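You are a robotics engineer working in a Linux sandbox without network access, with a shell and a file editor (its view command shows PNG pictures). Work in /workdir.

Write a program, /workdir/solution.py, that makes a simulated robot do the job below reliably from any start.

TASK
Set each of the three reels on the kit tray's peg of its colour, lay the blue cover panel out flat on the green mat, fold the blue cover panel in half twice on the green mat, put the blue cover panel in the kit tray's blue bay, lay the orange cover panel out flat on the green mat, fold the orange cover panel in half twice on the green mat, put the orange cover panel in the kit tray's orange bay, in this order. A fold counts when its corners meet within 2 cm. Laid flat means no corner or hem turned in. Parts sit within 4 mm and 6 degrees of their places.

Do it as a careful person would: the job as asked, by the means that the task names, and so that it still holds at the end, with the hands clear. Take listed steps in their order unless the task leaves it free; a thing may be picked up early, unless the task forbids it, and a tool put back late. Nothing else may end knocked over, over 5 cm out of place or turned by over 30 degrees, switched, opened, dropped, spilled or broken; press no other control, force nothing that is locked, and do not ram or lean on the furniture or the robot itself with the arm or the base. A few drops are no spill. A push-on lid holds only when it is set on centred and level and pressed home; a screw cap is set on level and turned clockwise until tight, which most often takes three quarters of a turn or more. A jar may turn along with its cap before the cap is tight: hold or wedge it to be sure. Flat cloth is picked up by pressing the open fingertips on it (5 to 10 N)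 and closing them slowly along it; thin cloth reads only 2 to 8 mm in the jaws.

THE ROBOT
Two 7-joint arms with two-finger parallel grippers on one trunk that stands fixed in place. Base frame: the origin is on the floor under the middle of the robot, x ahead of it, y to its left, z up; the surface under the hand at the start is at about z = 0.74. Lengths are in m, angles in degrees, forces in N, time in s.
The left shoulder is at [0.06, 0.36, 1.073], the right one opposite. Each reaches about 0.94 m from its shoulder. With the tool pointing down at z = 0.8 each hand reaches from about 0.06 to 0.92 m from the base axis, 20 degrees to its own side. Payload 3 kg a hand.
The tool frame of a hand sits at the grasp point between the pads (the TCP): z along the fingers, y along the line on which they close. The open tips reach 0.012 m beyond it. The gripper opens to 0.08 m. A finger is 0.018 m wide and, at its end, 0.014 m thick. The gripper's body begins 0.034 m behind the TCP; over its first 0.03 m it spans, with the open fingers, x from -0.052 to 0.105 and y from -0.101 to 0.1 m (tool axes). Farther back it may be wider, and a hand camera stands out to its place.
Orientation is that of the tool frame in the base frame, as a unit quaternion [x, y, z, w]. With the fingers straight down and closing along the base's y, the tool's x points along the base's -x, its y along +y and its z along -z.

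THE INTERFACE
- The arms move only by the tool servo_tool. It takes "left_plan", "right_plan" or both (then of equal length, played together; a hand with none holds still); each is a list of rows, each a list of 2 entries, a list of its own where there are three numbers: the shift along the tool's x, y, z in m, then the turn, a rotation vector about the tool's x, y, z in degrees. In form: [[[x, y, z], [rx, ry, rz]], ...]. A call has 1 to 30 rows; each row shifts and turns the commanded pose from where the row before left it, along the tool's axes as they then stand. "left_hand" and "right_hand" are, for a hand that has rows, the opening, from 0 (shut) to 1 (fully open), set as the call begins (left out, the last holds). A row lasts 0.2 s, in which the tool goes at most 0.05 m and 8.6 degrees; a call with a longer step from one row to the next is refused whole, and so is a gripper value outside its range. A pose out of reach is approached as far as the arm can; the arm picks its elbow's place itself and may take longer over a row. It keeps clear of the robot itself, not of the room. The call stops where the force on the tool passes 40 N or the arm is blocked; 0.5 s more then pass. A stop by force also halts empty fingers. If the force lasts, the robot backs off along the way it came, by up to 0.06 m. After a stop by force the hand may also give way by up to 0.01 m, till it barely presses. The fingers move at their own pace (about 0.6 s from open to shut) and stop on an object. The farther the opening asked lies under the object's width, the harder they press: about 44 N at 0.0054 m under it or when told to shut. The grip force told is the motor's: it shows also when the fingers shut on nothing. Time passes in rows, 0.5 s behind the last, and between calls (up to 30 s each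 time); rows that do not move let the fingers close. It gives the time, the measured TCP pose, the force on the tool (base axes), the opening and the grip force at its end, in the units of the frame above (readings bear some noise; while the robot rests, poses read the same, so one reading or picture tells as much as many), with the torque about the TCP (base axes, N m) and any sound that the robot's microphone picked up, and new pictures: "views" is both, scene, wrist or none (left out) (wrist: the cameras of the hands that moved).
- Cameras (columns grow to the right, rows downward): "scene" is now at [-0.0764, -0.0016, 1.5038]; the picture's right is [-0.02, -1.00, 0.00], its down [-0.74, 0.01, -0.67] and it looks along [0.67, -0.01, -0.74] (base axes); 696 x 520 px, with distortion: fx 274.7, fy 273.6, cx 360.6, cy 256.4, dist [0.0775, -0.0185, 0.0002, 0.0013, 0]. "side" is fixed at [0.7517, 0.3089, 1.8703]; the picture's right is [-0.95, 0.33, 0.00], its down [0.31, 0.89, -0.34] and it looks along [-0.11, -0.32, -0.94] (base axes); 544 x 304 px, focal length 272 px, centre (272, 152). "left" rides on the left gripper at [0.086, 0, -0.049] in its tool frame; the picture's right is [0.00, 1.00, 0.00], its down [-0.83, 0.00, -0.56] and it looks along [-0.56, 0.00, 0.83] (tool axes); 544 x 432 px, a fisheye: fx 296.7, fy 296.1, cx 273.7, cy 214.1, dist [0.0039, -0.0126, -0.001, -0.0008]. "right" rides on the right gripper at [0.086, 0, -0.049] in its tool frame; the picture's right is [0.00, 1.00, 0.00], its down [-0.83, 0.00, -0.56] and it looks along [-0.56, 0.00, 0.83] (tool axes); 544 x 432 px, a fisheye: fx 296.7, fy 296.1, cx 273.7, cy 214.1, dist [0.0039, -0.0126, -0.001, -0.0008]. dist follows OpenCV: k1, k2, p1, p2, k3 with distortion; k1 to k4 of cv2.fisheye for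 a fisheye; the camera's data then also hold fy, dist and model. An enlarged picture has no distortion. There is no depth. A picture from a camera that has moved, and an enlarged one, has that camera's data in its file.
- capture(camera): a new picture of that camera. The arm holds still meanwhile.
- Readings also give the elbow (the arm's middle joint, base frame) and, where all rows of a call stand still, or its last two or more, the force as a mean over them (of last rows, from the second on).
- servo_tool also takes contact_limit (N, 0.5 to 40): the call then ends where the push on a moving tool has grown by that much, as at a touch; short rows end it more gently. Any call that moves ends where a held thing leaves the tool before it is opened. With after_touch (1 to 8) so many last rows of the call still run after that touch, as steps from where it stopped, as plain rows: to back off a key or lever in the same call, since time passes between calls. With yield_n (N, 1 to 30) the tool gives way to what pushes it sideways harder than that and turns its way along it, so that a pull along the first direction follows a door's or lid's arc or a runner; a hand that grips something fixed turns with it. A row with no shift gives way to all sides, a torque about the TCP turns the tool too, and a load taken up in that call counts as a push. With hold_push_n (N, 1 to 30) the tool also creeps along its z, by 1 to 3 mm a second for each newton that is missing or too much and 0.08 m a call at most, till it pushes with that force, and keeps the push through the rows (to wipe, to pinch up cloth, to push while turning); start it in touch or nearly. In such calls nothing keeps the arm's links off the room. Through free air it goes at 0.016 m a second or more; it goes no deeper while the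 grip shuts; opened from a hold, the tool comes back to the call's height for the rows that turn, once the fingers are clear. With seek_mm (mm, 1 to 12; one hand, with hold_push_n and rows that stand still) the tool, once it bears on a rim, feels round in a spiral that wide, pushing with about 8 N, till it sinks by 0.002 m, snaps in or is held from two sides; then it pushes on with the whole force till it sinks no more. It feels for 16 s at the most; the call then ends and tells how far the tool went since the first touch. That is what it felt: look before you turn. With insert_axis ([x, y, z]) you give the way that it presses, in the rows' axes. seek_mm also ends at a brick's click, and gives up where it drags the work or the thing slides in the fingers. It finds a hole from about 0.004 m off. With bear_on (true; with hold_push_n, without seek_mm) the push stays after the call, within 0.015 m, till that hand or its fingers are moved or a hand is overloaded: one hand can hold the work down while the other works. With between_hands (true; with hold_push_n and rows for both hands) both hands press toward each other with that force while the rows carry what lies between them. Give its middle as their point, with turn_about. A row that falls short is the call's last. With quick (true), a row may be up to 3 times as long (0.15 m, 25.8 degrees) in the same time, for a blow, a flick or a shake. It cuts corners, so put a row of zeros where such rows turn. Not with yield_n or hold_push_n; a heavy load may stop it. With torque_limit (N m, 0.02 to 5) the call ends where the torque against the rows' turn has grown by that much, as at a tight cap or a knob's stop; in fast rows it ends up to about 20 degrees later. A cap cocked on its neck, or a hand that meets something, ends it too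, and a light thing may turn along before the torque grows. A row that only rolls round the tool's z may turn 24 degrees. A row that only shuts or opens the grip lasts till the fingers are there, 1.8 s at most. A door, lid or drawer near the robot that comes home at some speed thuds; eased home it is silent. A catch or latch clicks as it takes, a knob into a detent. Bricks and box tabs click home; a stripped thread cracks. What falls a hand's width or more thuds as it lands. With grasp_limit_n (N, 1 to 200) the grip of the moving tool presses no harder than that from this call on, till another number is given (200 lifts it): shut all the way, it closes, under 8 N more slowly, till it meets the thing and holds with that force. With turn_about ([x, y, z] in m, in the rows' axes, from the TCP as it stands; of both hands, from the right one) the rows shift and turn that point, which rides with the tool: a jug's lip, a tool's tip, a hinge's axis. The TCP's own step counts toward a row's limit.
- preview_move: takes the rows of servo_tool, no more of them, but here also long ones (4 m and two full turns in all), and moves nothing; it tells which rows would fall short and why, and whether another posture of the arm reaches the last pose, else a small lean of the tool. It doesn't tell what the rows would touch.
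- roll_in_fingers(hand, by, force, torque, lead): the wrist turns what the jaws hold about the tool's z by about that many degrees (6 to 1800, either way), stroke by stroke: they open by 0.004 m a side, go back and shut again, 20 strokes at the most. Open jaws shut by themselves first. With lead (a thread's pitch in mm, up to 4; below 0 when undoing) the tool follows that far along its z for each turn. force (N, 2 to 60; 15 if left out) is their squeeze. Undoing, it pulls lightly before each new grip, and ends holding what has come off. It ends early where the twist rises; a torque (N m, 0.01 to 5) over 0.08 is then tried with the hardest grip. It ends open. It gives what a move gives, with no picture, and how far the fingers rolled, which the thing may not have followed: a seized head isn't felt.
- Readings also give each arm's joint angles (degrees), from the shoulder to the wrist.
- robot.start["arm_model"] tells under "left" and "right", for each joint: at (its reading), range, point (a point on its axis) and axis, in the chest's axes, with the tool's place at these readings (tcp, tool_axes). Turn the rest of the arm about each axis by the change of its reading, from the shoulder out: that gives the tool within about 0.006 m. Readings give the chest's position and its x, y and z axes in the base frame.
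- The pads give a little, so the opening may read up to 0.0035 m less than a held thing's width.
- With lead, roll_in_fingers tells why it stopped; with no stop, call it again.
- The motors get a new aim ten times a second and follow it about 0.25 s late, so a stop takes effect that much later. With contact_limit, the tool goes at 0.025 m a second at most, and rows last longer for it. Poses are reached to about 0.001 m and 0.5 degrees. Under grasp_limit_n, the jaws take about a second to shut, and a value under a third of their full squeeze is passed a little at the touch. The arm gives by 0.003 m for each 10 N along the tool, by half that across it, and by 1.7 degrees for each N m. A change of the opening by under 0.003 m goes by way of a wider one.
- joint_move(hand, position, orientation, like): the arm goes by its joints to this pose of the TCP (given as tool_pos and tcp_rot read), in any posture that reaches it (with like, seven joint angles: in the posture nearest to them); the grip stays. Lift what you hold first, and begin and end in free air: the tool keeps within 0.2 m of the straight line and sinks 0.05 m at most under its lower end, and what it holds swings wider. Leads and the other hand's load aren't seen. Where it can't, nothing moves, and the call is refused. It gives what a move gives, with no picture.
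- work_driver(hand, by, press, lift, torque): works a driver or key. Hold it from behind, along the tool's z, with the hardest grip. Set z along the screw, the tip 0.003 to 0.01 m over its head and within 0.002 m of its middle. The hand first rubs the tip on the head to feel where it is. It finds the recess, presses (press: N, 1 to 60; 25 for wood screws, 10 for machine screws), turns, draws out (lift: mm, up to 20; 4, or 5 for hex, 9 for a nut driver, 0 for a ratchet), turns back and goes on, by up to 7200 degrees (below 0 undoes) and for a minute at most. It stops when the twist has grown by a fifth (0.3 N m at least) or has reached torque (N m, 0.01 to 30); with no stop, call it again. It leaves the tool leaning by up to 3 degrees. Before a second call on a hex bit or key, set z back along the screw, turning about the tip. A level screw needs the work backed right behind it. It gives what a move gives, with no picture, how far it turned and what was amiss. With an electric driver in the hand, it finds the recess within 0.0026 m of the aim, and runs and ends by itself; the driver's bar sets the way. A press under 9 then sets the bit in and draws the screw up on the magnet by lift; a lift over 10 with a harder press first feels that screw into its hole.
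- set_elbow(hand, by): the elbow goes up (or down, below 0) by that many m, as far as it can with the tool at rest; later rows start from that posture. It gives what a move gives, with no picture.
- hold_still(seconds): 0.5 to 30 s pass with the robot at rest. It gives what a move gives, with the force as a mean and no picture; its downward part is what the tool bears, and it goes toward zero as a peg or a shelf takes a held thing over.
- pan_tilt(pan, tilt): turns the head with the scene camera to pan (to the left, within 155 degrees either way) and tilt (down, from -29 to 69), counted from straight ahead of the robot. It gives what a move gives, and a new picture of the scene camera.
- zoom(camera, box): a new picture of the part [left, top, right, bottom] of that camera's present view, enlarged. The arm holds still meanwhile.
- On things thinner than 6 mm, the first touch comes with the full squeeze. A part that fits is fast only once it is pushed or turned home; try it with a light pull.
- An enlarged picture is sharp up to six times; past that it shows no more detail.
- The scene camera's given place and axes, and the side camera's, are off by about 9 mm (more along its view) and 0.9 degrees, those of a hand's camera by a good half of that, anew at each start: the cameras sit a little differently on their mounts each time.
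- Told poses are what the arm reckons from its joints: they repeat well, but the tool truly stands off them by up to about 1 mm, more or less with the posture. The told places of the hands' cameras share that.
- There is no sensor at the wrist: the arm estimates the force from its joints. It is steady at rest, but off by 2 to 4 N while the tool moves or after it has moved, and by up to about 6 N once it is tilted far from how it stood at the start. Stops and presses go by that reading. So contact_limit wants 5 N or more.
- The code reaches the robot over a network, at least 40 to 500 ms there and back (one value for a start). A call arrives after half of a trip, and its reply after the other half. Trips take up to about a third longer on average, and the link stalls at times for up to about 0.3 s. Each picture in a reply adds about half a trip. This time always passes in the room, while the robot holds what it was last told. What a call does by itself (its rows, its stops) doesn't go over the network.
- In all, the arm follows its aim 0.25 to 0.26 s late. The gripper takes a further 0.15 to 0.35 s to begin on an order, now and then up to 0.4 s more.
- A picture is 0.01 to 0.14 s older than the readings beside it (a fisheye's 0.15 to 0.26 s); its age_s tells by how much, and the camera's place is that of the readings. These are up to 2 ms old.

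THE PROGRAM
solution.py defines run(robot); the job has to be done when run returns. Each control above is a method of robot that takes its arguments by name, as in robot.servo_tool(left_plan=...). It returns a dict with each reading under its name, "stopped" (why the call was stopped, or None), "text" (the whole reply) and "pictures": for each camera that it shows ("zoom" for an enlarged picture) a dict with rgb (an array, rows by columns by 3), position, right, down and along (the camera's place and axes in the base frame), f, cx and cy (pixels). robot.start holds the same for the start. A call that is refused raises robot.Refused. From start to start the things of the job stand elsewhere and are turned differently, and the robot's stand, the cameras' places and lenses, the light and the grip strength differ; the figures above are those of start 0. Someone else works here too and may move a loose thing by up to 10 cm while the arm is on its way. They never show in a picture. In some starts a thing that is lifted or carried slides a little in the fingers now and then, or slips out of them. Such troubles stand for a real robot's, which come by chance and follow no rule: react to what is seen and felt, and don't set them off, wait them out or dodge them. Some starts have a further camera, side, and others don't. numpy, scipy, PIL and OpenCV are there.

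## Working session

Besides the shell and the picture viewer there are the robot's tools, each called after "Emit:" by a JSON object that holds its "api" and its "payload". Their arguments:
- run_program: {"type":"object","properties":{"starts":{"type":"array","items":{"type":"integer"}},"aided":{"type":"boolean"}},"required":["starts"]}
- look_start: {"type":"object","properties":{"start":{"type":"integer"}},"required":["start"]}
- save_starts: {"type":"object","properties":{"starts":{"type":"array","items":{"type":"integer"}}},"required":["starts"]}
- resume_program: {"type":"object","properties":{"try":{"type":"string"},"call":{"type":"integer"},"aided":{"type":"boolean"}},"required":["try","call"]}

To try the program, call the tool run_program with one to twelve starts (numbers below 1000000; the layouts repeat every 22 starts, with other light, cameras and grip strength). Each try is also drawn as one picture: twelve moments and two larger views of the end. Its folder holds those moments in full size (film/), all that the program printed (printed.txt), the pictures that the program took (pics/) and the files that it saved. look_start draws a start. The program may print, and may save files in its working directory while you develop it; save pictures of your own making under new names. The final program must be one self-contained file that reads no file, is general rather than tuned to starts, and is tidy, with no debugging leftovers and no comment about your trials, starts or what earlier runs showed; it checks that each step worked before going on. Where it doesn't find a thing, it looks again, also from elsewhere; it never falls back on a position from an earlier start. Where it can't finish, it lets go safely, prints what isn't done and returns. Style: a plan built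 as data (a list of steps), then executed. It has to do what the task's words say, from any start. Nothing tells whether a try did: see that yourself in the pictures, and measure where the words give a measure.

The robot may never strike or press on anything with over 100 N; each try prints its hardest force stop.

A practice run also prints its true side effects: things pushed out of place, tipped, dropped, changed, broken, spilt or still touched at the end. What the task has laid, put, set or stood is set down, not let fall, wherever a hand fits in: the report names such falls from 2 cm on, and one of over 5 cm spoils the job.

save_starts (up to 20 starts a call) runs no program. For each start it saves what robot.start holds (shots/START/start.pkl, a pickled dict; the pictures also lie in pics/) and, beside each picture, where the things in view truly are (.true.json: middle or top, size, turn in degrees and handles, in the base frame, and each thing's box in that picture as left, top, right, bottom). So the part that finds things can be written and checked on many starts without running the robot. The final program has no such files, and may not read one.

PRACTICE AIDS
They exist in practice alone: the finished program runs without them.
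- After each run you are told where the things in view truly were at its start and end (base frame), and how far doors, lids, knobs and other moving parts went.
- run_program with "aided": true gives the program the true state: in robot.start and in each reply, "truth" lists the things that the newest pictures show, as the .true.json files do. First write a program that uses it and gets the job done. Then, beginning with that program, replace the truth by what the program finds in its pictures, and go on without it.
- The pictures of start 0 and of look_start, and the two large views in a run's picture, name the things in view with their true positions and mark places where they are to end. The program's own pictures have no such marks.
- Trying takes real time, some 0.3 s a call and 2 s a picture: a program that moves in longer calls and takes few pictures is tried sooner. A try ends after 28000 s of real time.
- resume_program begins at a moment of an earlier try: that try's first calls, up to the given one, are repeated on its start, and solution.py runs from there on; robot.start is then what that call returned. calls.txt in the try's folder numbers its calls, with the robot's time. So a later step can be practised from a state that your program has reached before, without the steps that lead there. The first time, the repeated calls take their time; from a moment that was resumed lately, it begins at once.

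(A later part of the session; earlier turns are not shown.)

```bash
cd /workdir && cat src/e_reels.py src/f_tray.py src/z_plan.py
```

```text
def spot_reels(bench):
    """Looks the table over for the reels that are not on their pegs yet."""
    view = bench.overview()
    bench.reels = {}
    for colour in REELS.keys() - bench.mounted:
        xy = find_reel(view, colour, *bench.table, TABLE_Z + 0.001)
        if xy is not None:
            bench.reels[colour] = xy


def grip_depth(colour):
    return 0.16 * REELS[colour][1]


def take_reel(bench, hand, colour, grip):
    """Hovers, finds the reel anew with the hand's camera and shuts the jaws round its top."""
    arms, (radius, height) = bench.arms, REELS[colour]
    back = -attitude(grip).apply((0, 0, 1))[:2]
    arms.alone(hand, raised(grip, 0.105, 0.08 * back), jaws=0.08)
    xy = find_reel(bench.eyes.camera(hand), colour, grip[:2] - 0.025, grip[:2] + 0.025, bench.floor(grip))
    if xy is None:
        raise Trouble(f'the {colour} reel is no longer where it was')
    grip = pose(xy, *grip[2:])
    arms.go(hand, raised(grip, 0.032, 0.02 * back))
    if arms.feel(hand, grip):
        raise Trouble(f'the hand met something on its way to the {colour} reel')
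    arms.wait([hand], 3, jaws=0, grasp_limit_n=200)
    if abs(arms.width(hand) - 2 * radius) > 0.005:
        raise Trouble(f'the jaws missed the {colour} reel')
    bench.picked[hand] = arms.at(hand)
    return arms.at(hand)


def free_spot(bench, colour, fits):
    """A place for a reel, clear of everything else, near where it is now and within the right hand's easy reach."""
    view = bench.eyes.head(*bench.table)
    chart = Chart(view, *bench.table, MAT_Z, 0.01)
    cloth = cv2.dilate(chart.opened(chart.mask('blue') | chart.mask('orange'), 0.08), chart.disc(0.10))
    things = bench.obstacles(without=colour)[:, :2]
    spots = chart.xy[6:-6, 6:-6][cloth[6:-6, 6:-6] == 0]
    for xy in sorted(spots, key=lambda xy: length(xy - bench.reels[colour]) + 10 * max(0, reach('right', xy) - REACH + 0.02)):
        if (0.4 < reach('right', xy) < reach('right', bench.reels[colour]) - 0.02 and abs(bench.on_mat(xy)) > 0.032
                and bench.tray.gap(xy) > 0 and np.linalg.norm(things - xy, axis=1).min() > 0.07 and fits(xy)):
            return xy
    raise Trouble('there is no free place on the table')


def fetch_reel(bench, colour):
    """Brings a far reel nearer, with the fingers stretched out toward it."""
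    arms, xy, height = bench.arms, bench.reels[colour], REELS[colour][1]
    hand = 'right' if reach('right', xy) < max(0.86, reach('left', xy)) else 'left'
    out = heading(xy - SHOULDER[hand])
    pitch = float(np.interp(reach(hand, xy), [REACH, 0.83, 0.87], [10, 25, 38]))
    things = bench.obstacles(without=colour)
    grip = max((pose(xy, bench.floor(xy) + height - 0.011, out + 180 + aside, pitch) for aside in (0, -12, 12, -24, 24)),
               key=lambda q: min(clearance(q, things), 0.012) - (twist(hand, q) > 150))
    spot = free_spot(bench, colour, lambda to: reach(hand, to) < max(REACH, reach(hand, xy) - 0.01)
                     and clearance(pose(to, *grip[2:]), things) > 0.008)
    grip = take_reel(bench, hand, colour, grip)
    down = pose(spot, grip[2] + bench.floor(spot) - bench.floor(grip), *grip[3:])
    direct = all(np.linalg.norm(things[:, :2] - q[:2], axis=1).min() > 0.06 and clearance(raised(q, 0.012), things) > 0.01
                 for q in np.linspace(grip, down, 12))
    over = 0.015 if direct else 0.09
    arms.go(hand, raised(grip, over, -0.015 * towards(out)), raised(down, over), raised(down, 0.012), step=0.03)
    arms.feel(hand, raised(down, -0.001))
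    bench.let_go([hand])
    bench.reels[colour] = spot


def mount_reel(bench, colour):
    """Takes an upright reel from above and lowers it over its peg."""
    arms, xy, height = bench.arms, bench.reels[colour], REELS[colour][1]
    below = height - grip_depth(colour)
    yaw = wrap(bench.tray.yaw, easy_yaw('right', bench.tray.middle), 180)
    things = bench.obstacles(without=colour)
    grip = max((pose(xy, bench.floor(xy) + below, easy_yaw('right', xy) + turn) for turn in range(-135, 136, 15)),
               key=lambda q: min(clearance(q, things), 0.02) - 1e-5 * abs(q[3] - yaw))
    grip = take_reel(bench, 'right', colour, grip)
    above = lambda gap: pose(bench.tray.peg(colour), PEG_Z + below + gap, yaw)
    arms.go('right', pose(grip, PEG_Z + below + 0.035, grip[3]), above(0.06), step=0.035)
    if not bench.track_tray(bench.eyes.camera('right')):
        raise Trouble('the tray is no longer where it was')
    arms.go('right', above(0.018))
    seated = above(STRIP_Z - PEG_Z - 0.004)
    for spiral in (6, 10, None):
        arms.feel('right', pose(arms.at('right'), *seated[2:]))
        if arms.at('right')[2] < seated[2] + 0.024:
            break
        if not spiral:
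            arms.go('right', above(0.04))
            raise Trouble(f'the {colour} reel does not go over its peg')
        arms.wait(['right'], 3, hold_push_n=8, seek_mm=spiral)
    bench.let_go(['right'], z=0.90)
    view = bench.eyes.camera('right')
    bench.track_tray(view)
    if not reel_shows(view, colour, bench.tray.peg(colour), STRIP_Z + bench.rise(bench.tray)):
        raise Trouble(f'the {colour} reel does not sit on its peg')
    bench.mounted.add(colour)
    del bench.reels[colour]


def set_reel(bench):
    """Sets the nearest of the loose reels on its peg."""
    spot_reels(bench)
    if not bench.reels:
        raise Trouble('no reel is to be seen on the table')
    colour = min(bench.reels, key=lambda c: reach('right', bench.reels[c]))
    while reach('right', bench.reels[colour]) > REACH:
        fetch_reel(bench, colour)
    mount_reel(bench, colour)


def bay_grip(tray, colour):
    """Where the hand ends that lays a folded panel into its bay by the last crease, and the way out of the bay."""
    side = np.sign(BAY_AT[colour])
    return tray.place((0, side * 0.14)), tray.yaw + 90 * side


def tray_suits(bench, tray, margin):
    """Whether the tray, standing so, leaves the mat to the panels and the hand room at both bays."""
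    walls = tray.walls()
    if (np.abs(walls - bench.mat) - PANEL / 2).max(1).min() < margin:
        return False
    for colour in BAY_AT:
        xy, out = bay_grip(tray, colour)
        hand_side = (xy + turned(0.105 * SQUARE, out))[:, 1].min()
        if not 0.3 < reach('right', xy) < REACH + 0.01 - margin / 2 or hand_side < bench.table[0, 1] - 0.01 + margin / 2:
            return False
    return True


def shift_tray(bench, goal):
    """Takes the tray by the wall that leads, lifts that side a little and draws the tray to the goal."""
    arms, start = bench.arms, bench.tray
    turn = wrap(goal.yaw - start.yaw)
    stages = [Tray(start.middle + s * (goal.middle - start.middle), start.yaw + s * turn) for s in np.linspace(0, 1, 7)]
    holds = [((0, side * (TRAY_HALF[1] - 0.0015)), 90 * side) for side in (1, -1)]
    holds += [((side * (TRAY_HALF[0] - 0.0015), y), 90 - 90 * side) for side in (1, -1) for y in (-0.115, 0.115)]
    z = STRIP_Z - 0.003
    way = lambda spot, yaw: [pose(tray.place(spot), z, tray.yaw + yaw) for tray in stages]

    def cost(spot, out, yaw):
        poses = way(spot, yaw)
        tall = [bench.obstacles(tray=tray) for tray in stages]
        cramped = any(reach('right', q) > REACH or reach('right', q) < 0.3 or twist('right', q) > 145
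                      or clearance(q, things[things[:, 2] > 0.78]) < 0.008 for q, things in zip(poses, tall))
        lead = unit(poses[-1][:2] - poses[0][:2] + 1e-6) @ unit(poses[3][:2] - stages[3].middle)
        return 10 * cramped - lead + twist('right', poses[3]) / 1000

    spot, out, yaw = min(((spot, out, out + half) for spot, out in holds for half in (90, -90)), key=lambda hold: cost(*hold))
    arms.alone('right', raised(way(spot, yaw)[0], 0.16), jaws=0.026)
    if bench.track_tray(bench.eyes.camera('right')):
        stages[0] = bench.tray
    poses = way(spot, yaw)
    outside = 0.004 * towards(start.yaw + out)
    arms.go('right', raised(poses[0], 0.025, outside))
    if arms.feel('right', raised(poses[0], 0, outside)):
        raise Trouble("the hand met something at the tray's wall")
    arms.go('right', poses[0], rest=2, jaws=0, grasp_limit_n=200)
    if not 0.0008 < arms.width('right') < 0.007:
        raise Trouble("the jaws missed the tray's wall")
    stopped = arms.glide({'right': [raised(q, 0.007) for q in poses]}, step=0.015, turn=4)
    arms.glide({'right': [pose(arms.at('right'), z, arms.at('right')[3])]}, step=0.005)
    bench.let_go(['right'], jaws=0.016)
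    bench.tray = start if stopped else goal
    bench.overview()


def clear_mat(bench):
    """If the tray is in the way, moves it by as little as will do."""
    bench.overview()
    for _ in range(3):
        if tray_suits(bench, bench.tray, 0.012):
            return
        bench.tray_home = bench.tray_home or bench.tray
        moves = itertools.product(np.arange(-0.1, 0.21, 0.02), np.arange(-0.3, 0.05, 0.01), range(-96, 97, 8))
        goals = sorted((Tray(bench.tray.middle + (x, y), bench.tray.yaw + turn) for x, y, turn in moves), key=bench.tray.apart)
        on_table = lambda tray: np.all((tray.corners() > bench.table[0] + 0.015) & (tray.corners() < bench.table[1]))
        goal = next((tray for tray in goals if on_table(tray) and tray_suits(bench, tray, 0.035)), None)
        if goal:
            shift_tray(bench, goal)
    if not tray_suits(bench, bench.tray, 0.0):
        raise Trouble('the tray is still in the way')


def return_tray(bench):
    if bench.tray_home:
        bench.overview()
        for _ in range(3):
            if bench.tray.apart(bench.tray_home) > 0.025:
                shift_tray(bench, bench.tray_home)
        if bench.tray.apart(bench.tray_home) > 0.045:
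            raise Trouble('the tray is not back in its place')


def make_plan():
    """The job as a list of steps: what is to be done, by which function, with which arguments."""
    plan = [('find the mat', Bench.find_mat, ())]
    plan += [(f'set reel {number} of {len(REELS)} on its peg', set_reel, ()) for number in range(1, len(REELS) + 1)]
    plan += [('make room on the mat', clear_mat, ())]
    for colour in ('blue', 'orange'):
        plan += [(f'lay the {colour} panel out flat on the mat', lay_flat, (colour,)),
                 (f'fold the {colour} panel in half twice', fold_twice, (colour,)),
                 (f'put the {colour} panel in its bay', stow, (colour,))]
    return plan + [('put the tray back', return_tray, ())]


def carry_out(bench, name, action, arguments, attempts=4):
    for _ in range(attempts):
        try:
            action(bench, *arguments)
            return True
        except Trouble as trouble:
            print(f'{name}: {trouble}')
            bench.recover()
    return False


def run(robot):
    bench = Bench(robot)
    plan = make_plan()
    for number, step in enumerate(plan):
        if not carry_out(bench, *step):
            print('Not done:', '; '.join(name for name, _, _ in plan[number:]))
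            break
    else:
        print('The job is done.')
    carry_out(bench, 'clear the hands', lambda b: b.arms.park(), (), 2)
```

```bash
cd /workdir && cat src/g_cloth.py
```

```text
def see_panel(bench, colour, whole_table=True, hint=0.0):
    """The panel's outline by the head camera: anywhere left of the tray, or more exactly on the mat."""
    low, high = (bench.mat - (0.25, 0.24), bench.table[1]) if whole_table else (bench.mat - 0.22, bench.mat + 0.22)
    sheet = find_sheet(bench.eyes.head(low, high), colour, low, high, hint)
    if sheet is None:
        raise Trouble(f'the {colour} panel is not to be seen')
    return sheet


def see_from_above(bench, colour, xy, hint):
    """The outline of a folded panel, free of the error that its thickness causes in a slanting view."""
    yaw = wrap(hint + 90, easy_yaw('right', xy), 180)
    xy = SHOULDER['right'] + unit(xy - SHOULDER['right']) * min(reach('right', xy), 0.7)
    sheet = find_sheet(bench.eyes.above('right', xy, 0.28, yaw), colour, xy - 0.24, xy + 0.24, hint, MAT_Z + 0.003)
    if sheet is None:
        raise Trouble(f'the {colour} panel is not to be seen')
    return sheet


def sink(arms, depths, rows):
    arms.play({hand: np.linspace(arms.at(hand), raised(arms.at(hand), -depth), rows + 1) for hand, depth in depths.items()}, rest=2)


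def press(arms, touches, jaws, force):
    """Sets the open fingertips down in the poses where they just touch, and loads them with that force."""
    arms.move({hand: [raised(q, 0.05), raised(q, 0.02)] for hand, q in touches.items()}, jaws=jaws)
    if 'left' in touches and reach('left', touches['left']) < 0.57 and arms.state['left_elbow'][2] > 1.28:
        arms.call('set_elbow', hand='left', by=1.25 - arms.state['left_elbow'][2])  # so that the fingers slide without chatter
    arms.move({hand: [raised(q, 0.007), raised(q, 0.002)] for hand, q in touches.items()})
    sink(arms, {hand: arms.at(hand)[2] - q[2] + force * GIVE for hand, q in touches.items()}, 5)
    for _ in range(2):
        if any(abs(arms.push(hand) - force) > 2.8 for hand in touches):
            sink(arms, {hand: np.clip((force - arms.push(hand)) * GIVE, -0.001, 0.002) for hand in touches}, 2)


def slide(bench, sheet, goal, turn, beyond=0.0):
    """Presses two fingertips on a flat panel, as far ahead as can be, and draws it along. Tells whether there was a way."""
    arms, shift, things = bench.arms, goal - sheet.middle, bench.obstacles()
    ahead = heading(shift)
    follow = lambda xy: np.array([sheet.middle + s * shift + turned(xy - sheet.middle, s * turn) for s in np.linspace(0, 1, 9)])
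    options = []
    for x, y, yaw in itertools.product(np.arange(-0.15, 0.151, 0.01), np.arange(-0.15, 0.151, 0.01), (0, 90)):
        spot = sheet.middle + turned((x, y), sheet.yaw)
        off = turned(spot - sheet.middle, -ahead) - (min(0.17, 2 * length(shift)), 0)
        options.append((length(off * (1, 2)) + 0.03 * abs(towards(sheet.yaw + yaw + 90) @ towards(ahead)), spot, sheet.yaw + yaw))
    best = (np.inf, None, None)
    for cost, spot, yaw in sorted(options, key=lambda option: option[0]):
        if cost > best[0]:
            break
        tips = [spot + side * 0.047 * towards(yaw + 90) for side in (1, -1)]
        tracks = np.concatenate([follow(tip) for tip in tips])
        level = bench.on_mat(tracks)
        if (level.min() < 0.011 and level.max() > -0.011 or tracks[:, 0].min() < max(beyond, bench.table[0, 0] + 0.02)
                or min(map(sheet.inside, tips)) < 0.015):
            continue
        for hand, half in itertools.product(HANDS, (0, 180)):
            way = [pose(xy, bench.floor(tips[0]) + TIP + LAYER, yaw + half + turn * i / 8) for i, xy in enumerate(follow(spot))]
            reaches = [reach(hand, q) for q in way]
            outward = level.min() > 0 and reaches[-1] > reaches[0]
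            extra = max(0, 0.56 - min(reaches)) * (3 if outward else 0.3) + twist(hand, way[4]) / 1e4
            if (cost + extra < best[0] and max(reaches) < REACH and max(twist(hand, q) for q in way) < 140
                    and min(clearance(q, things) for q in way) > 0.008):
                best = cost + extra, hand, way
    _, hand, way = best
    if hand is None:
        return False
    arms.alone(hand, pose(way[0], 0.86, way[0][3]), jaws=0.08)
    press(arms, {hand: way[0]}, 0.08, 6)
    arms.glide({hand: [pose(way[-1], arms.at(hand)[2], way[-1][3])]}, step=0.012, turn=3, hold_push_n=7)
    arms.park([hand])
    return True


def bring(bench, sheet, goal, beyond=0.0):
    """Slides the panel to that place, square to the mat, or as much of the way as the hands can."""
    turn = wrap(-sheet.yaw + 90 * (sheet.size[0] > sheet.size[1]), 0, 180)
    if not any(slide(bench, sheet, sheet.middle + share * (goal - sheet.middle), share * turn, beyond) for share in (1, 0.7, 0.4)):
        raise Trouble('there is no way to slide the panel')


def lay_flat(bench, colour):
    """Draws the panel from its place on the table onto the mat, till it lies there open and square."""
    arms, mat = bench.arms, bench.mat
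    arms.park()
    for _ in range(3 * (colour == 'blue')):
        other = see_panel(bench, 'orange')
        if (other.rim - mat)[:, 0].min() > 0.115 and bench.on_mat(other.rim).max() < 0.01:
            break
        bring(bench, other, mat + (0.28, 0.385), beyond=mat[0] + 0.10)
    for _ in range(8):
        sheet = see_panel(bench, colour)
        x, y = sheet.middle - mat
        if bench.on_mat(sheet.rim).min() > 0.004 and abs(sheet.yaw) < 4:
            sheet = see_panel(bench, colour, whole_table=False)
            if not sheet.is_flat():
                raise Trouble(f'the {colour} panel does not lie open')
            return sheet
        if abs(x) < 0.05 and y < 0.335:
            bring(bench, sheet, mat)
        elif x > 0.05:
            bring(bench, sheet, mat + (0, y))
        else:
            bring(bench, sheet, mat + (-0.015, min(y, 0.315)))
    raise Trouble(f'the {colour} panel does not come onto the mat')


def pinch(bench, touches, jaws=0.055, force=8):
    """Gathers a pleat of one layer between the fingertips."""
    arms = bench.arms
    press(arms, touches, jaws, force)
    bench.picked.update(touches)
    arms.wait(touches, 1, jaws=0, grasp_limit_n=1.5 * force)
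    arms.wait(touches, 2, jaws=0, grasp_limit_n=200)
    if not all(0.0008 < arms.width(hand) < 0.016 for hand in touches):
        raise Trouble('the fingers did not get hold of the cloth')


def scoop(bench, edge, inward, yaw, depth, roll):
    """Pins all layers that far within an edge with one finger while the other slides under them from outside."""
    arms, jaws = bench.arms, depth + 0.009
    side = np.sign(towards(yaw + 90) @ towards(inward))
    z = MAT_Z + TIP + (jaws / 2 + 0.007) * math.sin(math.radians(roll))
    at = lambda gap: pose(edge + (depth - gap / 2) * towards(inward), z, yaw, 0, -side * roll)
    arms.alone('right', pose(at(jaws), 0.86, yaw), jaws=jaws)
    press(arms, {'right': at(jaws)}, jaws, 8)
    bench.picked['right'] = at(0)
    gaps = np.linspace(jaws, 0, round(jaws / 0.009) + 1)
    for before, gap in zip(gaps[:-1], gaps[1:]):
        if arms.play({'right': [at(before), at(gap)]}, rest=1, jaws=gap, grasp_limit_n=200) and gap > 0:
            sink(arms, {'right': 0.002}, 3)
    arms.wait(['right'], 2, jaws=0)
    if not 0.0008 < arms.width('right') < 0.012:
        raise Trouble('the fingers did not get hold of the cloth')


def fold_once(bench, sheet):
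    """Lifts the panel by both ends of its middle line and lays it down doubled, the crease to the right."""
    arms = bench.arms
    near, far = (sheet.edge(sheet.middle + shift * towards(sheet.yaw + 90), sheet.yaw + way) - INSET * towards(sheet.yaw + way)
                 for way, shift in zip((180, 0), AIM))
    middle, half, line = (near + far) / 2, length(far - near) / 2, heading(far - near)
    far_hand = 'right' if reach('right', bench.mat + (half, 0.14)) < REACH + 0.01 else 'left'

    def hands(xy, z, yaw=0.0, spread=0.0):
        ends = {hand: yaw + 180 * (hand != far_hand) for hand in HANDS}
        return {hand: pose(xy + (half + spread) * towards(way), z, way + 180, -8) for hand, way in ends.items()}

    def both(*stages, **options):
        arms.move({hand: [stage[hand] for stage in stages] for hand in HANDS}, **options)

    aside = 90 if far_hand == 'right' else -90
    arms.travel(hands(middle, 0.98, -aside * 0.55, 0.10), jaws=0.055)
    both(hands(middle, 0.87, line - aside * 0.2, 0.02))
    pinch(bench, hands(middle, MAT_Z + TIP + LAYER + 0.0011, line))
    end = bench.mat + (0.003, -0.06)
    both(hands(middle, 0.80, line), *(hands(end + (0, y), z) for y, z in
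                                      ((0.07, 0.915), (0.21, 0.92), (0.17, 0.885), (0.04, 0.78), (0, 0.765))), step=0.025)
    bench.let_go(HANDS, jaws=0.06)
    both(hands(end, 0.98, -aside * 0.55, 0.10))
    arms.park()


def fold_again(bench, colour, sheet):
    """Hangs the doubled panel by its near edge, lays the lower half down and brings that edge back onto its end."""
    arms = bench.arms
    edge = sheet.edge(sheet.corners[3] + turned((0.05, -ALONG), sheet.yaw), sheet.yaw + 180)
    hold = turned(edge - sheet.corners[3], -sheet.yaw) + (DEPTH, 0)
    scoop(bench, edge, sheet.yaw, sheet.yaw + 90, DEPTH, 1.7)
    at = lambda start, x, z: pose(start + x * towards(SLANT), MAT_Z + 0.012 + z, SLANT + 90)
    start = bench.mat + (0, 0.03) - 0.06 * towards(SLANT)
    arms.go('right', raised(arms.at('right'), 0.06, 0.01 * towards(sheet.yaw)),
            *(at(start, x, z) for x, z in ((-0.03, 0.2), (-0.06, 0.26), (-0.02, 0.215), (0.07, 0.17), (0.19, 0.075))), step=0.025)
    lower = see_panel(bench, colour, whole_table=False, hint=SLANT)
    goal = lower.corners[3] + turned(hold + BIAS, SLANT)
    arms.go('right', *(at(goal, x, z) for x, z in ((0.092, 0.10), (0.047, 0.07), (0.012, 0.025), (0, 0.012))), step=0.025)
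    arms.go('right', at(goal, -0.028, 0.012), step=0.01, jaws=0.06)
    bench.picked.clear()
    arms.lift(['right'], 0.86)
    return goal + 0.02 * towards(SLANT)


def fold_twice(bench, colour):
    sheet = lay_flat(bench, colour)
    fold_once(bench, sheet)
    sheet = see_from_above(bench, colour, bench.mat + (0, 0.02), 0)
    if not 0.45 < sheet.area / PANEL.prod() < 0.6:
        raise Trouble('the first fold is poor')
    middle = fold_again(bench, colour, sheet)
    bench.packet = see_from_above(bench, colour, middle, SLANT)


def stow(bench, colour):
    """Takes the folded panel by its last crease and trails it into its bay, from the pegs outward."""
    arms, packet, depth = bench.arms, bench.packet, 0.04
    bench.overview()
    end, out = bay_grip(bench.tray, colour)
    edge = packet.edge(packet.middle, packet.yaw)
    quarter = min((90, -90), key=lambda q: max(twist('right', pose(edge, 0, packet.yaw + q)), twist('right', pose(end, 0, out + q))))
    scoop(bench, edge, packet.yaw + 180, packet.yaw + quarter, depth, 2.4)
    hanging, held = 0.137 - depth, arms.at('right')
    at = lambda back, up: pose(end - back * hanging * towards(out), BAY_Z + bench.rise(bench.tray) + 0.02 + up * hanging, out + quarter)
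    high = 0.84 + hanging
    arms.go('right', pose(held[:2] - 0.02 * towards(packet.yaw), 0.80, held[3]), pose(held[:2] - 0.07 * towards(packet.yaw), high, held[3]),
            pose(at(0.95, 0), high, out + quarter), step=0.025)
    arms.go('right', at(0.95, 1.26), at(0.65, 0.69), at(0.12, 0.17), at(0, 0), step=0.02)
    arms.go('right', raised(at(0, 0), 0, 0.018 * towards(out)), step=0.01, jaws=0.045)
    bench.picked.clear()
    arms.lift(['right'], 0.86)
    bench.packet = see_from_above(bench, colour, bench.tray.place((0, BAY_AT[colour])), out)
```

```bash
cd /workdir && cat dev/x4.py dev/x6.py dev/x7.py dev/hook.py dev/build.sh dev/rb.sh dev/x1.py
```

```text
def finger(edge, inward, yaw, pitch, u, h, lean, gap, floor=MAT_Z):
    """pose that puts the outer finger's tip u within the edge and h above the floor"""
    side=np.sign(towards(yaw+90)@towards(inward)); q=pose(edge+u*towards(inward),floor+h+tip_height(pitch)-TIP*math.cos(math.radians(pitch)),yaw,pitch,-side*lean)
    q[:3]+=attitude(q).apply((0,side*gap/2,-TIP)); return q
def rel(colour,o,yaw):
    C,t=own(colour); return ' '.join(mm([*turned(c[:2]-o[:2],-yaw),c[2]-.742]) for c in C)
PEEL=[(-5,0,2,44),(4,0,2,44),(7,4,4,44),(10,10,8,44),(16,17,10,44),(20,5,10,44)]
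def peel2(bench,edges,inward,path=PEEL,look=(),colour='blue',ahead={}):
    arms=bench.arms; lead=list(edges)[0]
    f=lambda u,h,l,g: {hand:finger(e,inward,yaw,pitch,(u+ahead.get(hand,0)*(u<0))/1000,h/1000,l,g/1000) for hand,(e,yaw,pitch) in edges.items()}
    def show(tag):
        for hand in edges: bench.eyes.camera(hand)
        say(tag,rel(colour,edges[lead][0],inward),*(f'F{arms.push(h):.0f} w{arms.width(h)*1000:.1f}' for h in edges))
    if len(edges)==1: arms.park([h for h in HANDS if h not in edges])
    arms.travel({hand: raised(q, 0.11, -0.05*(len(edges)-1)*towards(q[3])) for hand, q in f(*path[0]).items()}, jaws=path[0][3]/1000)
    press(arms,f(*path[0]),path[0][3]/1000,4); dz={h:arms.at(h)[2]-q[2] for h,q in f(*path[0]).items()}; trace('dz',mm(list(dz.values())))
    for i,p in enumerate(path[1:],1):
        s=arms.glide({hand:[raised(q,dz[hand]*(p[1]==0))] for hand,q in f(*p).items()},step=0.004,turn=4,rest=i in look)
        if i in look: show(p)
    u,h,l,g=path[-1]; bench.picked.update(f(u,h,l,0))
    gaps=np.linspace(g,0,5)
    for a,b in zip(gaps[:-1],gaps[1:]):
        arms.play({hand:[f(u,h,l,a)[hand],f(u,h,l,b)[hand]] for hand in edges},rest=1,jaws=b/1000,grasp_limit_n=200)
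    arms.wait(edges,2,jaws=0); trace('peeled',hands())
    if 'end' in look: show('shut')
    return f
def classical(bench,colour,sheet,way=0,inside=0.020,bias=(0,0),path=PEEL,look=(),over=0,deep=0,open_side=1):
    """way: 0 grips the far edge, 180 the near one; open_side +1: open edge on the left"""
    arms=bench.arms; u=towards(sheet.yaw+way); n=towards(sheet.yaw+90)*open_side; gap=0.131
    far,near=sheet.corners[[2,3] if open_side>0 else [1,0]]; corner,other=(far,near) if way==0 else (near,far)
    one=sheet.edge(corner-0.05*u-inside*n,sheet.yaw+way); two=sheet.edge(one-0.05*u-gap*n,sheet.yaw+way)
    lead,second=HANDS[::open_side]
    e={lead:(one-deep/1000*u,sheet.yaw-90*SIDE[lead],0),second:(two,sheet.yaw-90*SIDE[second],-26)}
    f=peel2(bench,e,sheet.yaw+way+180,[(path[0][0]-deep,*path[0][1:])]+path[1:],look,colour,{second:deep})
    L=(corner-other)@u*1000-deep; side=(other-corner)@n+bias[1]
    def both(stages,**k):
        try: arms.move({h:[raised(f(x,z,l,g)[h],0,n*side*min(1,x/L*1.3)) for x,z,l,g in stages] for h in e},**k)
        except Trouble as t: print(t)
    def show(tag):
        bench.eyes.camera(lead); say(tag,rel(colour,other,sheet.yaw+way),*(f'w{arms.width(h)*1000:.1f}' for h in e))
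    E=L-9+bias[0]*1000
    both([(45,42,8,0),(E/2-3,E/2-5,0,0)],step=0.02,rest=1); show('top')
    both([(E-50,52,0,0),(E-16,14,-8,0),(E-8+over,7,-10,0)],step=0.02,rest=1); show('down')
    if over: both([(E-8,6,-10,0)],step=0.005,rest=1); show('back')
    both([(E-8,6,-10,0)],jaws=0.008,rest=1)
    both([(E-4,12,-5,0),(E+10,25,0,0)],step=0.008,jaws=0.035,rest=1)
    bench.picked.clear(); both([(E+10,60,0,0),(E/2,130,0,0)])
    return other+0.07*u-0.085*n
say=print
def run(robot):
    bench=resumed(robot); arms=bench.arms; colour='blue'
    sheet=see_from_above(bench,colour,bench.mat+(0,0.02),0)
    mid=classical(bench,colour,sheet,look=(5,'end'),**MODE)
    see_from_above(bench,colour,mid,0)


def poke(bench,hand,spot,way,dist,layers=1,force=4):
    arms=bench.arms; yaw=wrap(way+90,easy_yaw(hand,spot),180); q=pose(spot,MAT_Z+TIP+layers*LAYER,yaw)
    arms.alone(hand,raised(q,0.1),jaws=0.002)
    press(arms,{hand:q},0.002,force); q=arms.at(hand)
    arms.glide({hand:[raised(q,0,dist*towards(way))]},step=0.003,rest=1); bench.eyes.camera(hand); say(' pushed',state('blue'))
    arms.go(hand,raised(arms.at(hand),0.1)); bench.eyes.camera(hand); say(' let',state('blue'))
SIDEPEEL=[(-8,0,2,50),(4,0,2,50),(7,4,4,50),(11,10,8,50),(18,17,10,50),(24,4,10,50)]
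def stow3(bench,colour,packet,path=SIDEPEEL,shift=0.0,look=(4,5,'end'),scoop=0):
    arms=bench.arms; tray=bench.tray; side=np.sign(BAY_AT[colour]); way=packet.yaw-90
    edge=packet.edge(packet.middle+shift*towards(packet.yaw),way)
    cam=tray.yaw+90*side   # the camera faces away from the pegs
    end_yaw=cam+180
    out=min((tray.yaw,tray.yaw+180),key=lambda o:abs(wrap(o-way))); quarter=wrap(end_yaw-out)
    if scoop: scoop2(bench,{'right':(edge,way+quarter,0)},way+180,scoop,2.4); F=0.172-scoop; peek(bench,' held',colour,0,'right')
    else: peel2(bench,{'right':(edge,way+quarter,0)},way+180,path,look,colour); F=0.162
    held=arms.at('right'); bay=tray.place((0,BAY_AT[colour]))+shift*towards(out+90); end=bay+(F-0.088)*towards(out)
    at=lambda back,up: pose(end-back*towards(out),BAY_Z+bench.rise(tray)+TIP+up,end_yaw)
    arms.go('right',pose(held[:2]-0.04*towards(way),0.80,held[3]),pose(held[:2]-0.12*towards(way),0.76+F,held[3]),pose(held[:2]-0.12*towards(way),0.83+F,held[3]),step=0.025,rest=1)
    peek(bench,' hang',colour,0,'right')
    arms.go('right',at(F+0.03,F+0.07),step=0.025)
    arms.go('right',at(F+0.03,F+0.03),at(F,F+0.008),at(F-0.04,F-0.02),at(0.03,0.04),at(0,0.008),step=0.018,rest=1); peek(bench,' down',colour,out+90,'right')
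    arms.wait(['right'],1,jaws=0.01)
    arms.go('right',at(-0.004,0.012),at(-0.012,0.03),step=0.008,jaws=0.03)
    bench.picked.clear(); arms.lift(['right'],0.86)
    see_from_above(bench,colour,bay,out+90)
def run(robot):
    bench=resumed(robot); arms=bench.arms; colour='blue'
    packet=see_from_above(bench,colour,bench.mat+(-0.06,0.02),0); u=towards(packet.yaw); n=towards(packet.yaw+90)
    if MODE.pop('poke',0):
        C,_=own(colour); poke(bench,'left',C[0,:2]-0.006*u-0.016*n,packet.yaw,0.012)
        packet=see_from_above(bench,colour,packet.middle,0)
    stow3(bench,colour,packet,**MODE)


def run(robot):
    bench=resumed(robot); arms=bench.arms; colour='blue'
    WIDE=MODE[0]/1000; near=np.array([0.338,0.011]); n=np.array([0,1.]); u=np.array([1.,0])
    e={'left':(np.array([0.6305,arms.at('left')[1]]),-90.4,0),'right':(np.array([0.6345,arms.at('right')[1]+0.0038-WIDE]),89.6,-18)}
    f=lambda h,x,z,l,y=0: raised(finger(e[h][0],179.6,e[h][1],e[h][2],x/1000,z/1000,l,0),0,n*y/1000)
    out=[]
    for leg in MODE[1:]:
        step=leg[0]; stages=leg[1:]
        try: arms.move({h:[f(h,*(s[SIDE[h]<0] if isinstance(s[0],tuple) else s)) for s in stages] for h in e},step=abs(step),rest=int(step>0))
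        except Trouble as t: print(t)
        if step>0: bench.eyes.head(bench.mat-0.2,bench.mat+0.2); print(stages[-1],rel(colour,near,0))
    x,z,l=(stages[-1][0] if isinstance(stages[-1][0],tuple) else stages[-1])[:3]
    both=lambda st,**k: arms.move({h:[f(h,*s) for s in st] for h in e},**k)
    both([(x,z,l)],jaws=0.008,rest=1); both([(x+4,12,-5),(x+18,25,0)],step=0.008,jaws=0.035,rest=1); both([(x+18,60,0),(140,130,0)])
    bench.eyes.camera('left'); print(state(colour))


# ---------------- dev hook ----------------
import pickle as _pk, sys as _sys, time as _time
TR={}; LOG=[]; DEV=dict(n=0,t0=_time.time(),bench=None,f=open('trace.txt','w'))
def trace(*a): print(f"[{DEV['n']} t{DEV['bench'].arms.state['time_s']:.0f} w{_time.time()-DEV['t0']:.0f}]",*a,file=DEV['f'],flush=True)
def mm(v): return ','.join(f'{x*1000:.0f}' for x in np.ravel(v))
_call=Arms.call
def _call2(self,control,**k):
    r=_call(self,control,**k); DEV['n']+=1
    if control=='servo_tool': DEV['text']=r.get('text','')
    for t in r.get('truth') or []: TR[t['name']]=t
    who=[f.f_code.co_name for f,_ in __import__('traceback').walk_stack(_sys._getframe())]
    who=[w for w in who if w not in('wrapped','call','play','glide','move','go','wait','_call2','camera','head','above','<lambda>','<genexpr>')][:3]
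    if r.get('stopped') and 'feel' not in who: trace('STOP',who[0],r['stopped'][11:80],hands())
    elif 'short' in r.get('text','') : trace('SHORT',who[0],r['text'][max(0,r['text'].index('short')-80):][:200].replace(chr(10),' '))
    if 'hold_push_n' in k and 'slide' in who: trace('slid',hands())
    if control in('capture','zoom'):
        p=dict(list(r['pictures'].values())[0]); f=f"my_{DEV['n']:03d}_{who[0]}.png"; cv2.imwrite(f,p.pop('rgb')[...,::-1]); b=DEV['bench']
        LOG.append(dict(n=DEV['n'],tag=who,file=f,cam=k['camera'],pic=p,truth=r.get('truth'),errors=b.eyes.errors,mat=b.mat,state={k:v for k,v in self.state.items() if k.endswith(('_pos','_rot','_width'))}))
        _pk.dump(LOG,open('log.pkl','wb'))
    return r
Arms.call=_call2
_init=Bench.__init__
def _init2(self,robot): _init(self,robot); DEV['bench']=self
Bench.__init__=_init2
def own(colour):
    t=TR.get(colour+' cover panel'); return (np.array(t['own_corners']),t) if t else (None,None)
def state(colour,yaw=0):
    C,t=own(colour)
    if C is None: return ''
    b=DEV['bench']; D=np.linalg.norm(C[:,None]-C[None],axis=2); top=f"top{t['top_z']*1000-742:.0f}"
    if D.max()<0.09:
        m=C.mean(0); return f"Q MAX {D.max()*1000:.0f} "+' '.join(mm([*turned(c[:2]-m[:2],-yaw),c[2]-0.742]) for c in C)+' '+top
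    if D[0,1]<0.07 and D[2,3]<0.07:
        if colour=='orange': C=C[[2,3,0,1]]
        u=heading(C[2]-C[1]); return f"H near {mm(turned((C[0]-C[1])[:2],-u))} far {mm(turned((C[3]-C[2])[:2],-u))} ang {u:.1f} {top}"
    return f"F open {t['lies_open']} "+' '.join(mm(c-[*b.mat,0.742]) for c in C)+f" {top}"
def after(name,fn,owner=None):
    old=getattr(owner,name) if owner else globals()[name]
    def wrapped(*a,**k):
        try: r=old(*a,**k)
        except Trouble as e: trace(name,'TROUBLE',e,hands()); raise
        fn(r,*a,**k); return r
    setattr(owner,name,wrapped) if owner else globals().__setitem__(name,wrapped)
def sh(s): b=DEV['bench']; return f"@{mm(s.middle-b.mat)} yaw {s.yaw:.1f} size {mm(s.size)} area {s.area/PANEL.prod():.3f}"
def hands(): a=DEV['bench'].arms; return ' '.join(f"{h[0]}:{mm(a.at(h)[:3]-[*DEV['bench'].mat,.742])} y{a.at(h)[3]:.0f} r{reach(h,a.at(h)):.2f} F{a.push(h):.0f} w{a.width(h)*1000:.1f}" for h in HANDS if a.at(h)[2]<0.9)
after('see_panel',lambda r,b,c,*a,**k: trace('see',c,sh(r),'diag',mm(np.linalg.norm(r.corners[:2]-r.corners[2:],axis=1)),'|',state(c)))
def _above(r,b,c,xy,hint):
    trace('above',c,sh(r),'|',state(c,hint)); s=state(c,hint)
    if s: print(c[0],s)
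after('see_from_above',_above)
after('press',lambda r,*a,**k: trace('press',hands()))
after('pinch',lambda r,*a,**k: trace('pinch',hands()))
after('scoop',lambda r,*a,**k: trace('scoop',hands()))
after('slide',lambda r,b,s,g,t,*a,**k: trace('slide',r,'to',mm(g-b.mat),f'{t:.0f}'))
after('take_reel',lambda r,b,h,c,g: trace('take',c,hands()))
after('mount_reel',lambda r,b,c: trace('mounted',c))
after('shift_tray',lambda r,b,g: trace('tray',mm(b.tray.middle-b.mat),f'{b.tray.yaw:.0f} goal',mm(g.middle-b.mat),f'{g.yaw:.0f}',TR.get('kit tray')))
after('carry_out',lambda r,b,name,*a: trace('==',name,r))

_move=Arms.move
def _move2(self,goals,**k):
    try: _move(self,goals,**k)
    except Trouble as e: trace('MOVE',e,hands(),DEV['text'][:420].replace(chr(10),' '),[(self.state[h+'_joint angles'],self.state[h+'_elbow']) for h in goals]); raise
Arms.move=_move2
#!/bin/bash
# build.sh [extra dev files...]   (none: the final program)
cd /workdir; cat src/[a-z]_*.py "$@" > solution.py; python3 -m py_compile solution.py && python3 -m pyflakes solution.py 2>/dev/null | head; wc -l solution.py
#!/bin/bash
# rb.sh "MODE python literal" files...
cd /workdir; echo "MODE=$1" > dev/mode.py; shift; dev/build.sh dev/hook.py dev/quick.py dev/res.py dev/mode.py "$@"


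VAR = {0.6659: 0, 0.6409: 1, 0.5927: 2, 0.5776: 3, 0.5211: 4, 0.5643: 5, 0.5245: 6, 0.6151: 7, 0.6556: 8, 0.5004: 9, 0.5286: 10, 0.554: 11}
def mom(arms,h): return attitude(arms.at(h)).inv().apply(arms.state[h+'_moment'])[0]
def tip_height(pitch): a=math.radians(abs(pitch)); return TIP*math.cos(a)+0.009*math.sin(a)
def press(arms, touches, jaws, force):
    arms.move({hand: [raised(q, 0.05), raised(q, 0.02)] for hand, q in touches.items()}, jaws=jaws)
    if 'left' in touches and reach('left', touches['left']) < 0.57 and arms.state['left_elbow'][2] > 1.28:
        arms.call('set_elbow', hand='left', by=1.25 - arms.state['left_elbow'][2])
    arms.move({hand: [raised(q, 0.007), raised(q, 0.002)] for hand, q in touches.items()})
    m0={h:(mom(arms,h),arms.push(h)) for h in touches}
    sink(arms, {hand: arms.at(hand)[2] - q[2] + force * GIVE for hand, q in touches.items()}, 5)
    for _ in range(2):
        if any(abs(arms.push(hand) - force) > 2.8 for hand in touches):
            sink(arms, {hand: np.clip((force - arms.push(hand)) * GIVE, -0.001, 0.002) for hand in touches}, 2)
    trace('press',hands(),' '.join(f'M{h[0]} {m0[h][0]:.2f}>{mom(arms,h):.2f} F0 {m0[h][1]:.1f} roll {arms.at(h)[5]:.2f}' for h in touches))
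def peek(bench,tag,colour='blue',yaw=0,cam=None,at=None):
    if cam: bench.eyes.camera(cam)
    else: c=bench.mat if at is None else at; bench.eyes.head(c-0.2,c+0.2)
    s=state(colour,yaw); trace(tag,s); print(tag,s)
def scoop2(bench, edges, inward, depth, roll):
    arms, jaws = bench.arms, depth + 0.009
    def at(gap):
        return {hand: pose(xy + (depth - gap / 2) * towards(inward), MAT_Z + tip_height(pitch) + (jaws / 2 + 0.007) * math.sin(math.radians(roll)),
                           yaw, pitch, -np.sign(towards(yaw + 90) @ towards(inward)) * roll) for hand, (xy, yaw, pitch) in edges.items()}
    if len(edges)==1: arms.park([h for h in HANDS if h not in edges])
    arms.travel({hand: raised(q, 0.11, -0.05*(len(edges)-1)*towards(q[3])) for hand, q in at(jaws).items()}, jaws=jaws)
    press(arms, at(jaws), jaws, 8)
    bench.picked.update(at(0))
    gaps = np.linspace(jaws, 0, round(jaws / 0.009) + 1)
    for before, gap in zip(gaps[:-1], gaps[1:]):
        if arms.play({hand: [at(before)[hand], at(gap)[hand]] for hand in edges}, rest=1, jaws=gap, grasp_limit_n=200) and gap > 0:
            sink(arms, {hand: np.clip((8 - arms.push(hand)) * GIVE, 0, 0.002) for hand in edges}, 3)
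    arms.wait(edges, 2, jaws=0)
    trace('scoop',hands()); print('scoop',*(f'{arms.width(h)*1000:.1f}' for h in edges))
    if not all(0.0008 < arms.width(h) < 0.012 for h in edges):
        raise Trouble('the fingers did not get hold of the cloth')
def iron(bench, a, b, layers, spots, force=14):
    arms=bench.arms; yaw=wrap(heading(b-a)+90, easy_yaw('right',a),180); z=MAT_Z+TIP+layers*LAYER
    arms.alone('right', pose(a+(b-a)*0.5+spots[0]*unit(b-a),0.86,yaw), jaws=0.08)
    for s in spots:
        q=pose((a+b)/2+s*unit(b-a),z,yaw)
        arms.glide({'right':[raised(q,0.022),raised(q,0.022),raised(q,0.008),raised(q,0.003),q,raised(q,-force*GIVE)]},rest=2)
        trace('pat',hands())
        arms.glide({'right':[raised(q,0.022)]})
def zigzag(bench, colour, sheet, two=True, depth=0.046, inside=0.020):
    arms=bench.arms; u=towards(sheet.yaw); n=towards(sheet.yaw+90); corner=sheet.corners[2]
    gap=0.131
    lead='left' if two else 'right'
    e={lead:(sheet.edge(corner-0.05*u-inside*n,sheet.yaw), sheet.yaw-90*SIDE[lead], 0)}
    if two: e['right']=(e['left'][0]-gap*n, sheet.yaw+90, -18)
    scoop2(bench,e,sheet.yaw+180,depth,1.7)
    for h in e: bench.eyes.camera(h)
    C,_=own(colour); trace('gripped',*(mm([*turned(c[:2]-arms.at(lead)[:2],-sheet.yaw),c[2]-.742]) for c in C))
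    hold=turned(e[lead][0]-corner,-sheet.yaw)-(depth,0)
    def both(xy,path,**k):
        arms.move({h:[pose(xy+(-x,0)-(0,gap*(two and h=='right')),MAT_Z+0.012+z,-90*SIDE[h],e[h][2]) for x,z in path] for h in e},**k)
    here=arms.at(lead)[:2]; start=np.array([bench.mat[0]+0.075,here[1]])
    both(here,[(0.01,0.06)],step=0.025)
    both(start,[(-0.03,0.2),(-0.06,0.26)],step=0.025,rest=2); bench.eyes.camera(lead)
    C,_=own(colour); trace('hang',*(mm([*(c[:2]-arms.at(lead)[:2]),c[2]-arms.at(lead)[2]]) for c in C))
    both(start,[(-0.02,0.215),(0.07,0.17),(0.19,0.075),(0.13,0.10)],step=0.025); bench.eyes.camera(lead)
    C,_=own(colour); trace('flipped',*(mm([*(c[:2]-start),c[2]-.742]) for c in C))
    K=C[np.argsort(C[:,2])[:2],:2].mean(0); goal=K+hold
    both(goal,[(0.092,0.10),(0.047,0.07),(0.012,0.025),(0,0.012)],step=0.025); bench.eyes.camera(lead)
    C,_=own(colour); trace('placed',*(mm([*(c[:2]-K),c[2]-.742]) for c in C))
    both(goal,[(-0.028,0.012)],step=0.01,jaws=0.06)
    bench.picked.clear(); arms.lift(e,0.86)
    return K-(0.07,0.085)
def stow2(bench, colour, packet, depth=0.04, lean=30):
    arms=bench.arms; bench.overview()
    end, out = bay_grip(bench.tray, colour); way=packet.yaw+180
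    edge = packet.edge(packet.middle, way)
    quarter = min((90, -90), key=lambda q: max(twist('right', pose(edge, 0, way + q)), twist('right', pose(end, 0, out + q))))
    scoop2(bench, {'right':(edge, way+quarter, 0)}, way + 180, depth, 2.4)
    peek(bench,' held',colour,0,'right')
    F, held = 0.137 - depth, arms.at('right'); sg=np.sign(quarter)
    at = lambda back, up, roll=0: pose(end - back * towards(out), BAY_Z + bench.rise(bench.tray) + 0.02 + up, out + quarter, 0, -sg*roll)
    high = 0.84 + F
    arms.go('right', pose(held[:2] - 0.01 * towards(way), 0.80, held[3]), pose(held[:2] - 0.06 * towards(way), high, held[3]), step=0.025)
    peek(bench,' hang',colour,0)
    arms.go('right', at(0.06,high-0.764,lean), step=0.025)
    trace('lean',attitude(arms.at('right')).apply((0,0,1))[:2]@towards(out))
    arms.go('right', at(0.065,0.09,lean), step=0.02); peek(bench,' over',colour,out,at=end)
    arms.go('right', at(0.03,0.055,lean), at(0.008,0.022,lean/2), at(0, 0), step=0.015); peek(bench,' down',colour,out,'right')
    arms.go('right', raised(at(0, 0), 0, 0.018 * towards(out)), step=0.01, jaws=0.045)
    bench.picked.clear()
    arms.lift(['right'], 0.86)
    see_from_above(bench, colour, bench.tray.place((0, BAY_AT[colour])), out)
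def run1(robot):
    global INSET,AIM
    V=VAR.get(robot.start['left_tool_pos'][0],0); print('variant',V)
    INSET,AIM=0.0175,([-0.001,0.0015][V%2],0.002)
    bench=Bench(robot)
    for step in make_plan()[:4]: carry_out(bench,*step)
    try:
        sheet=lay_flat(bench,'blue'); fold_once(bench,sheet)
        sheet=see_from_above(bench,'blue',bench.mat+(0,0.02),0)
        if V>=4:
            n=towards(sheet.yaw+90); r=sheet.edge(sheet.middle,sheet.yaw-90)+0.011*n; u=towards(sheet.yaw)
            iron(bench,r-0.14*u,r+0.14*u,2,(-0.085,-0.054,-0.023,0.023,0.054,0.085))
            sheet=see_from_above(bench,'blue',bench.mat+(0,0.02),0)
        mid=zigzag(bench,'blue',sheet,two=V<9,inside=0.02 if V<9 else 0.06)
        packet=see_from_above(bench,'blue',mid,0)
        stow2(bench,'blue',packet,lean=[0,30,30][V%3])
    except Trouble as t: print('TROUBLE',t)
```

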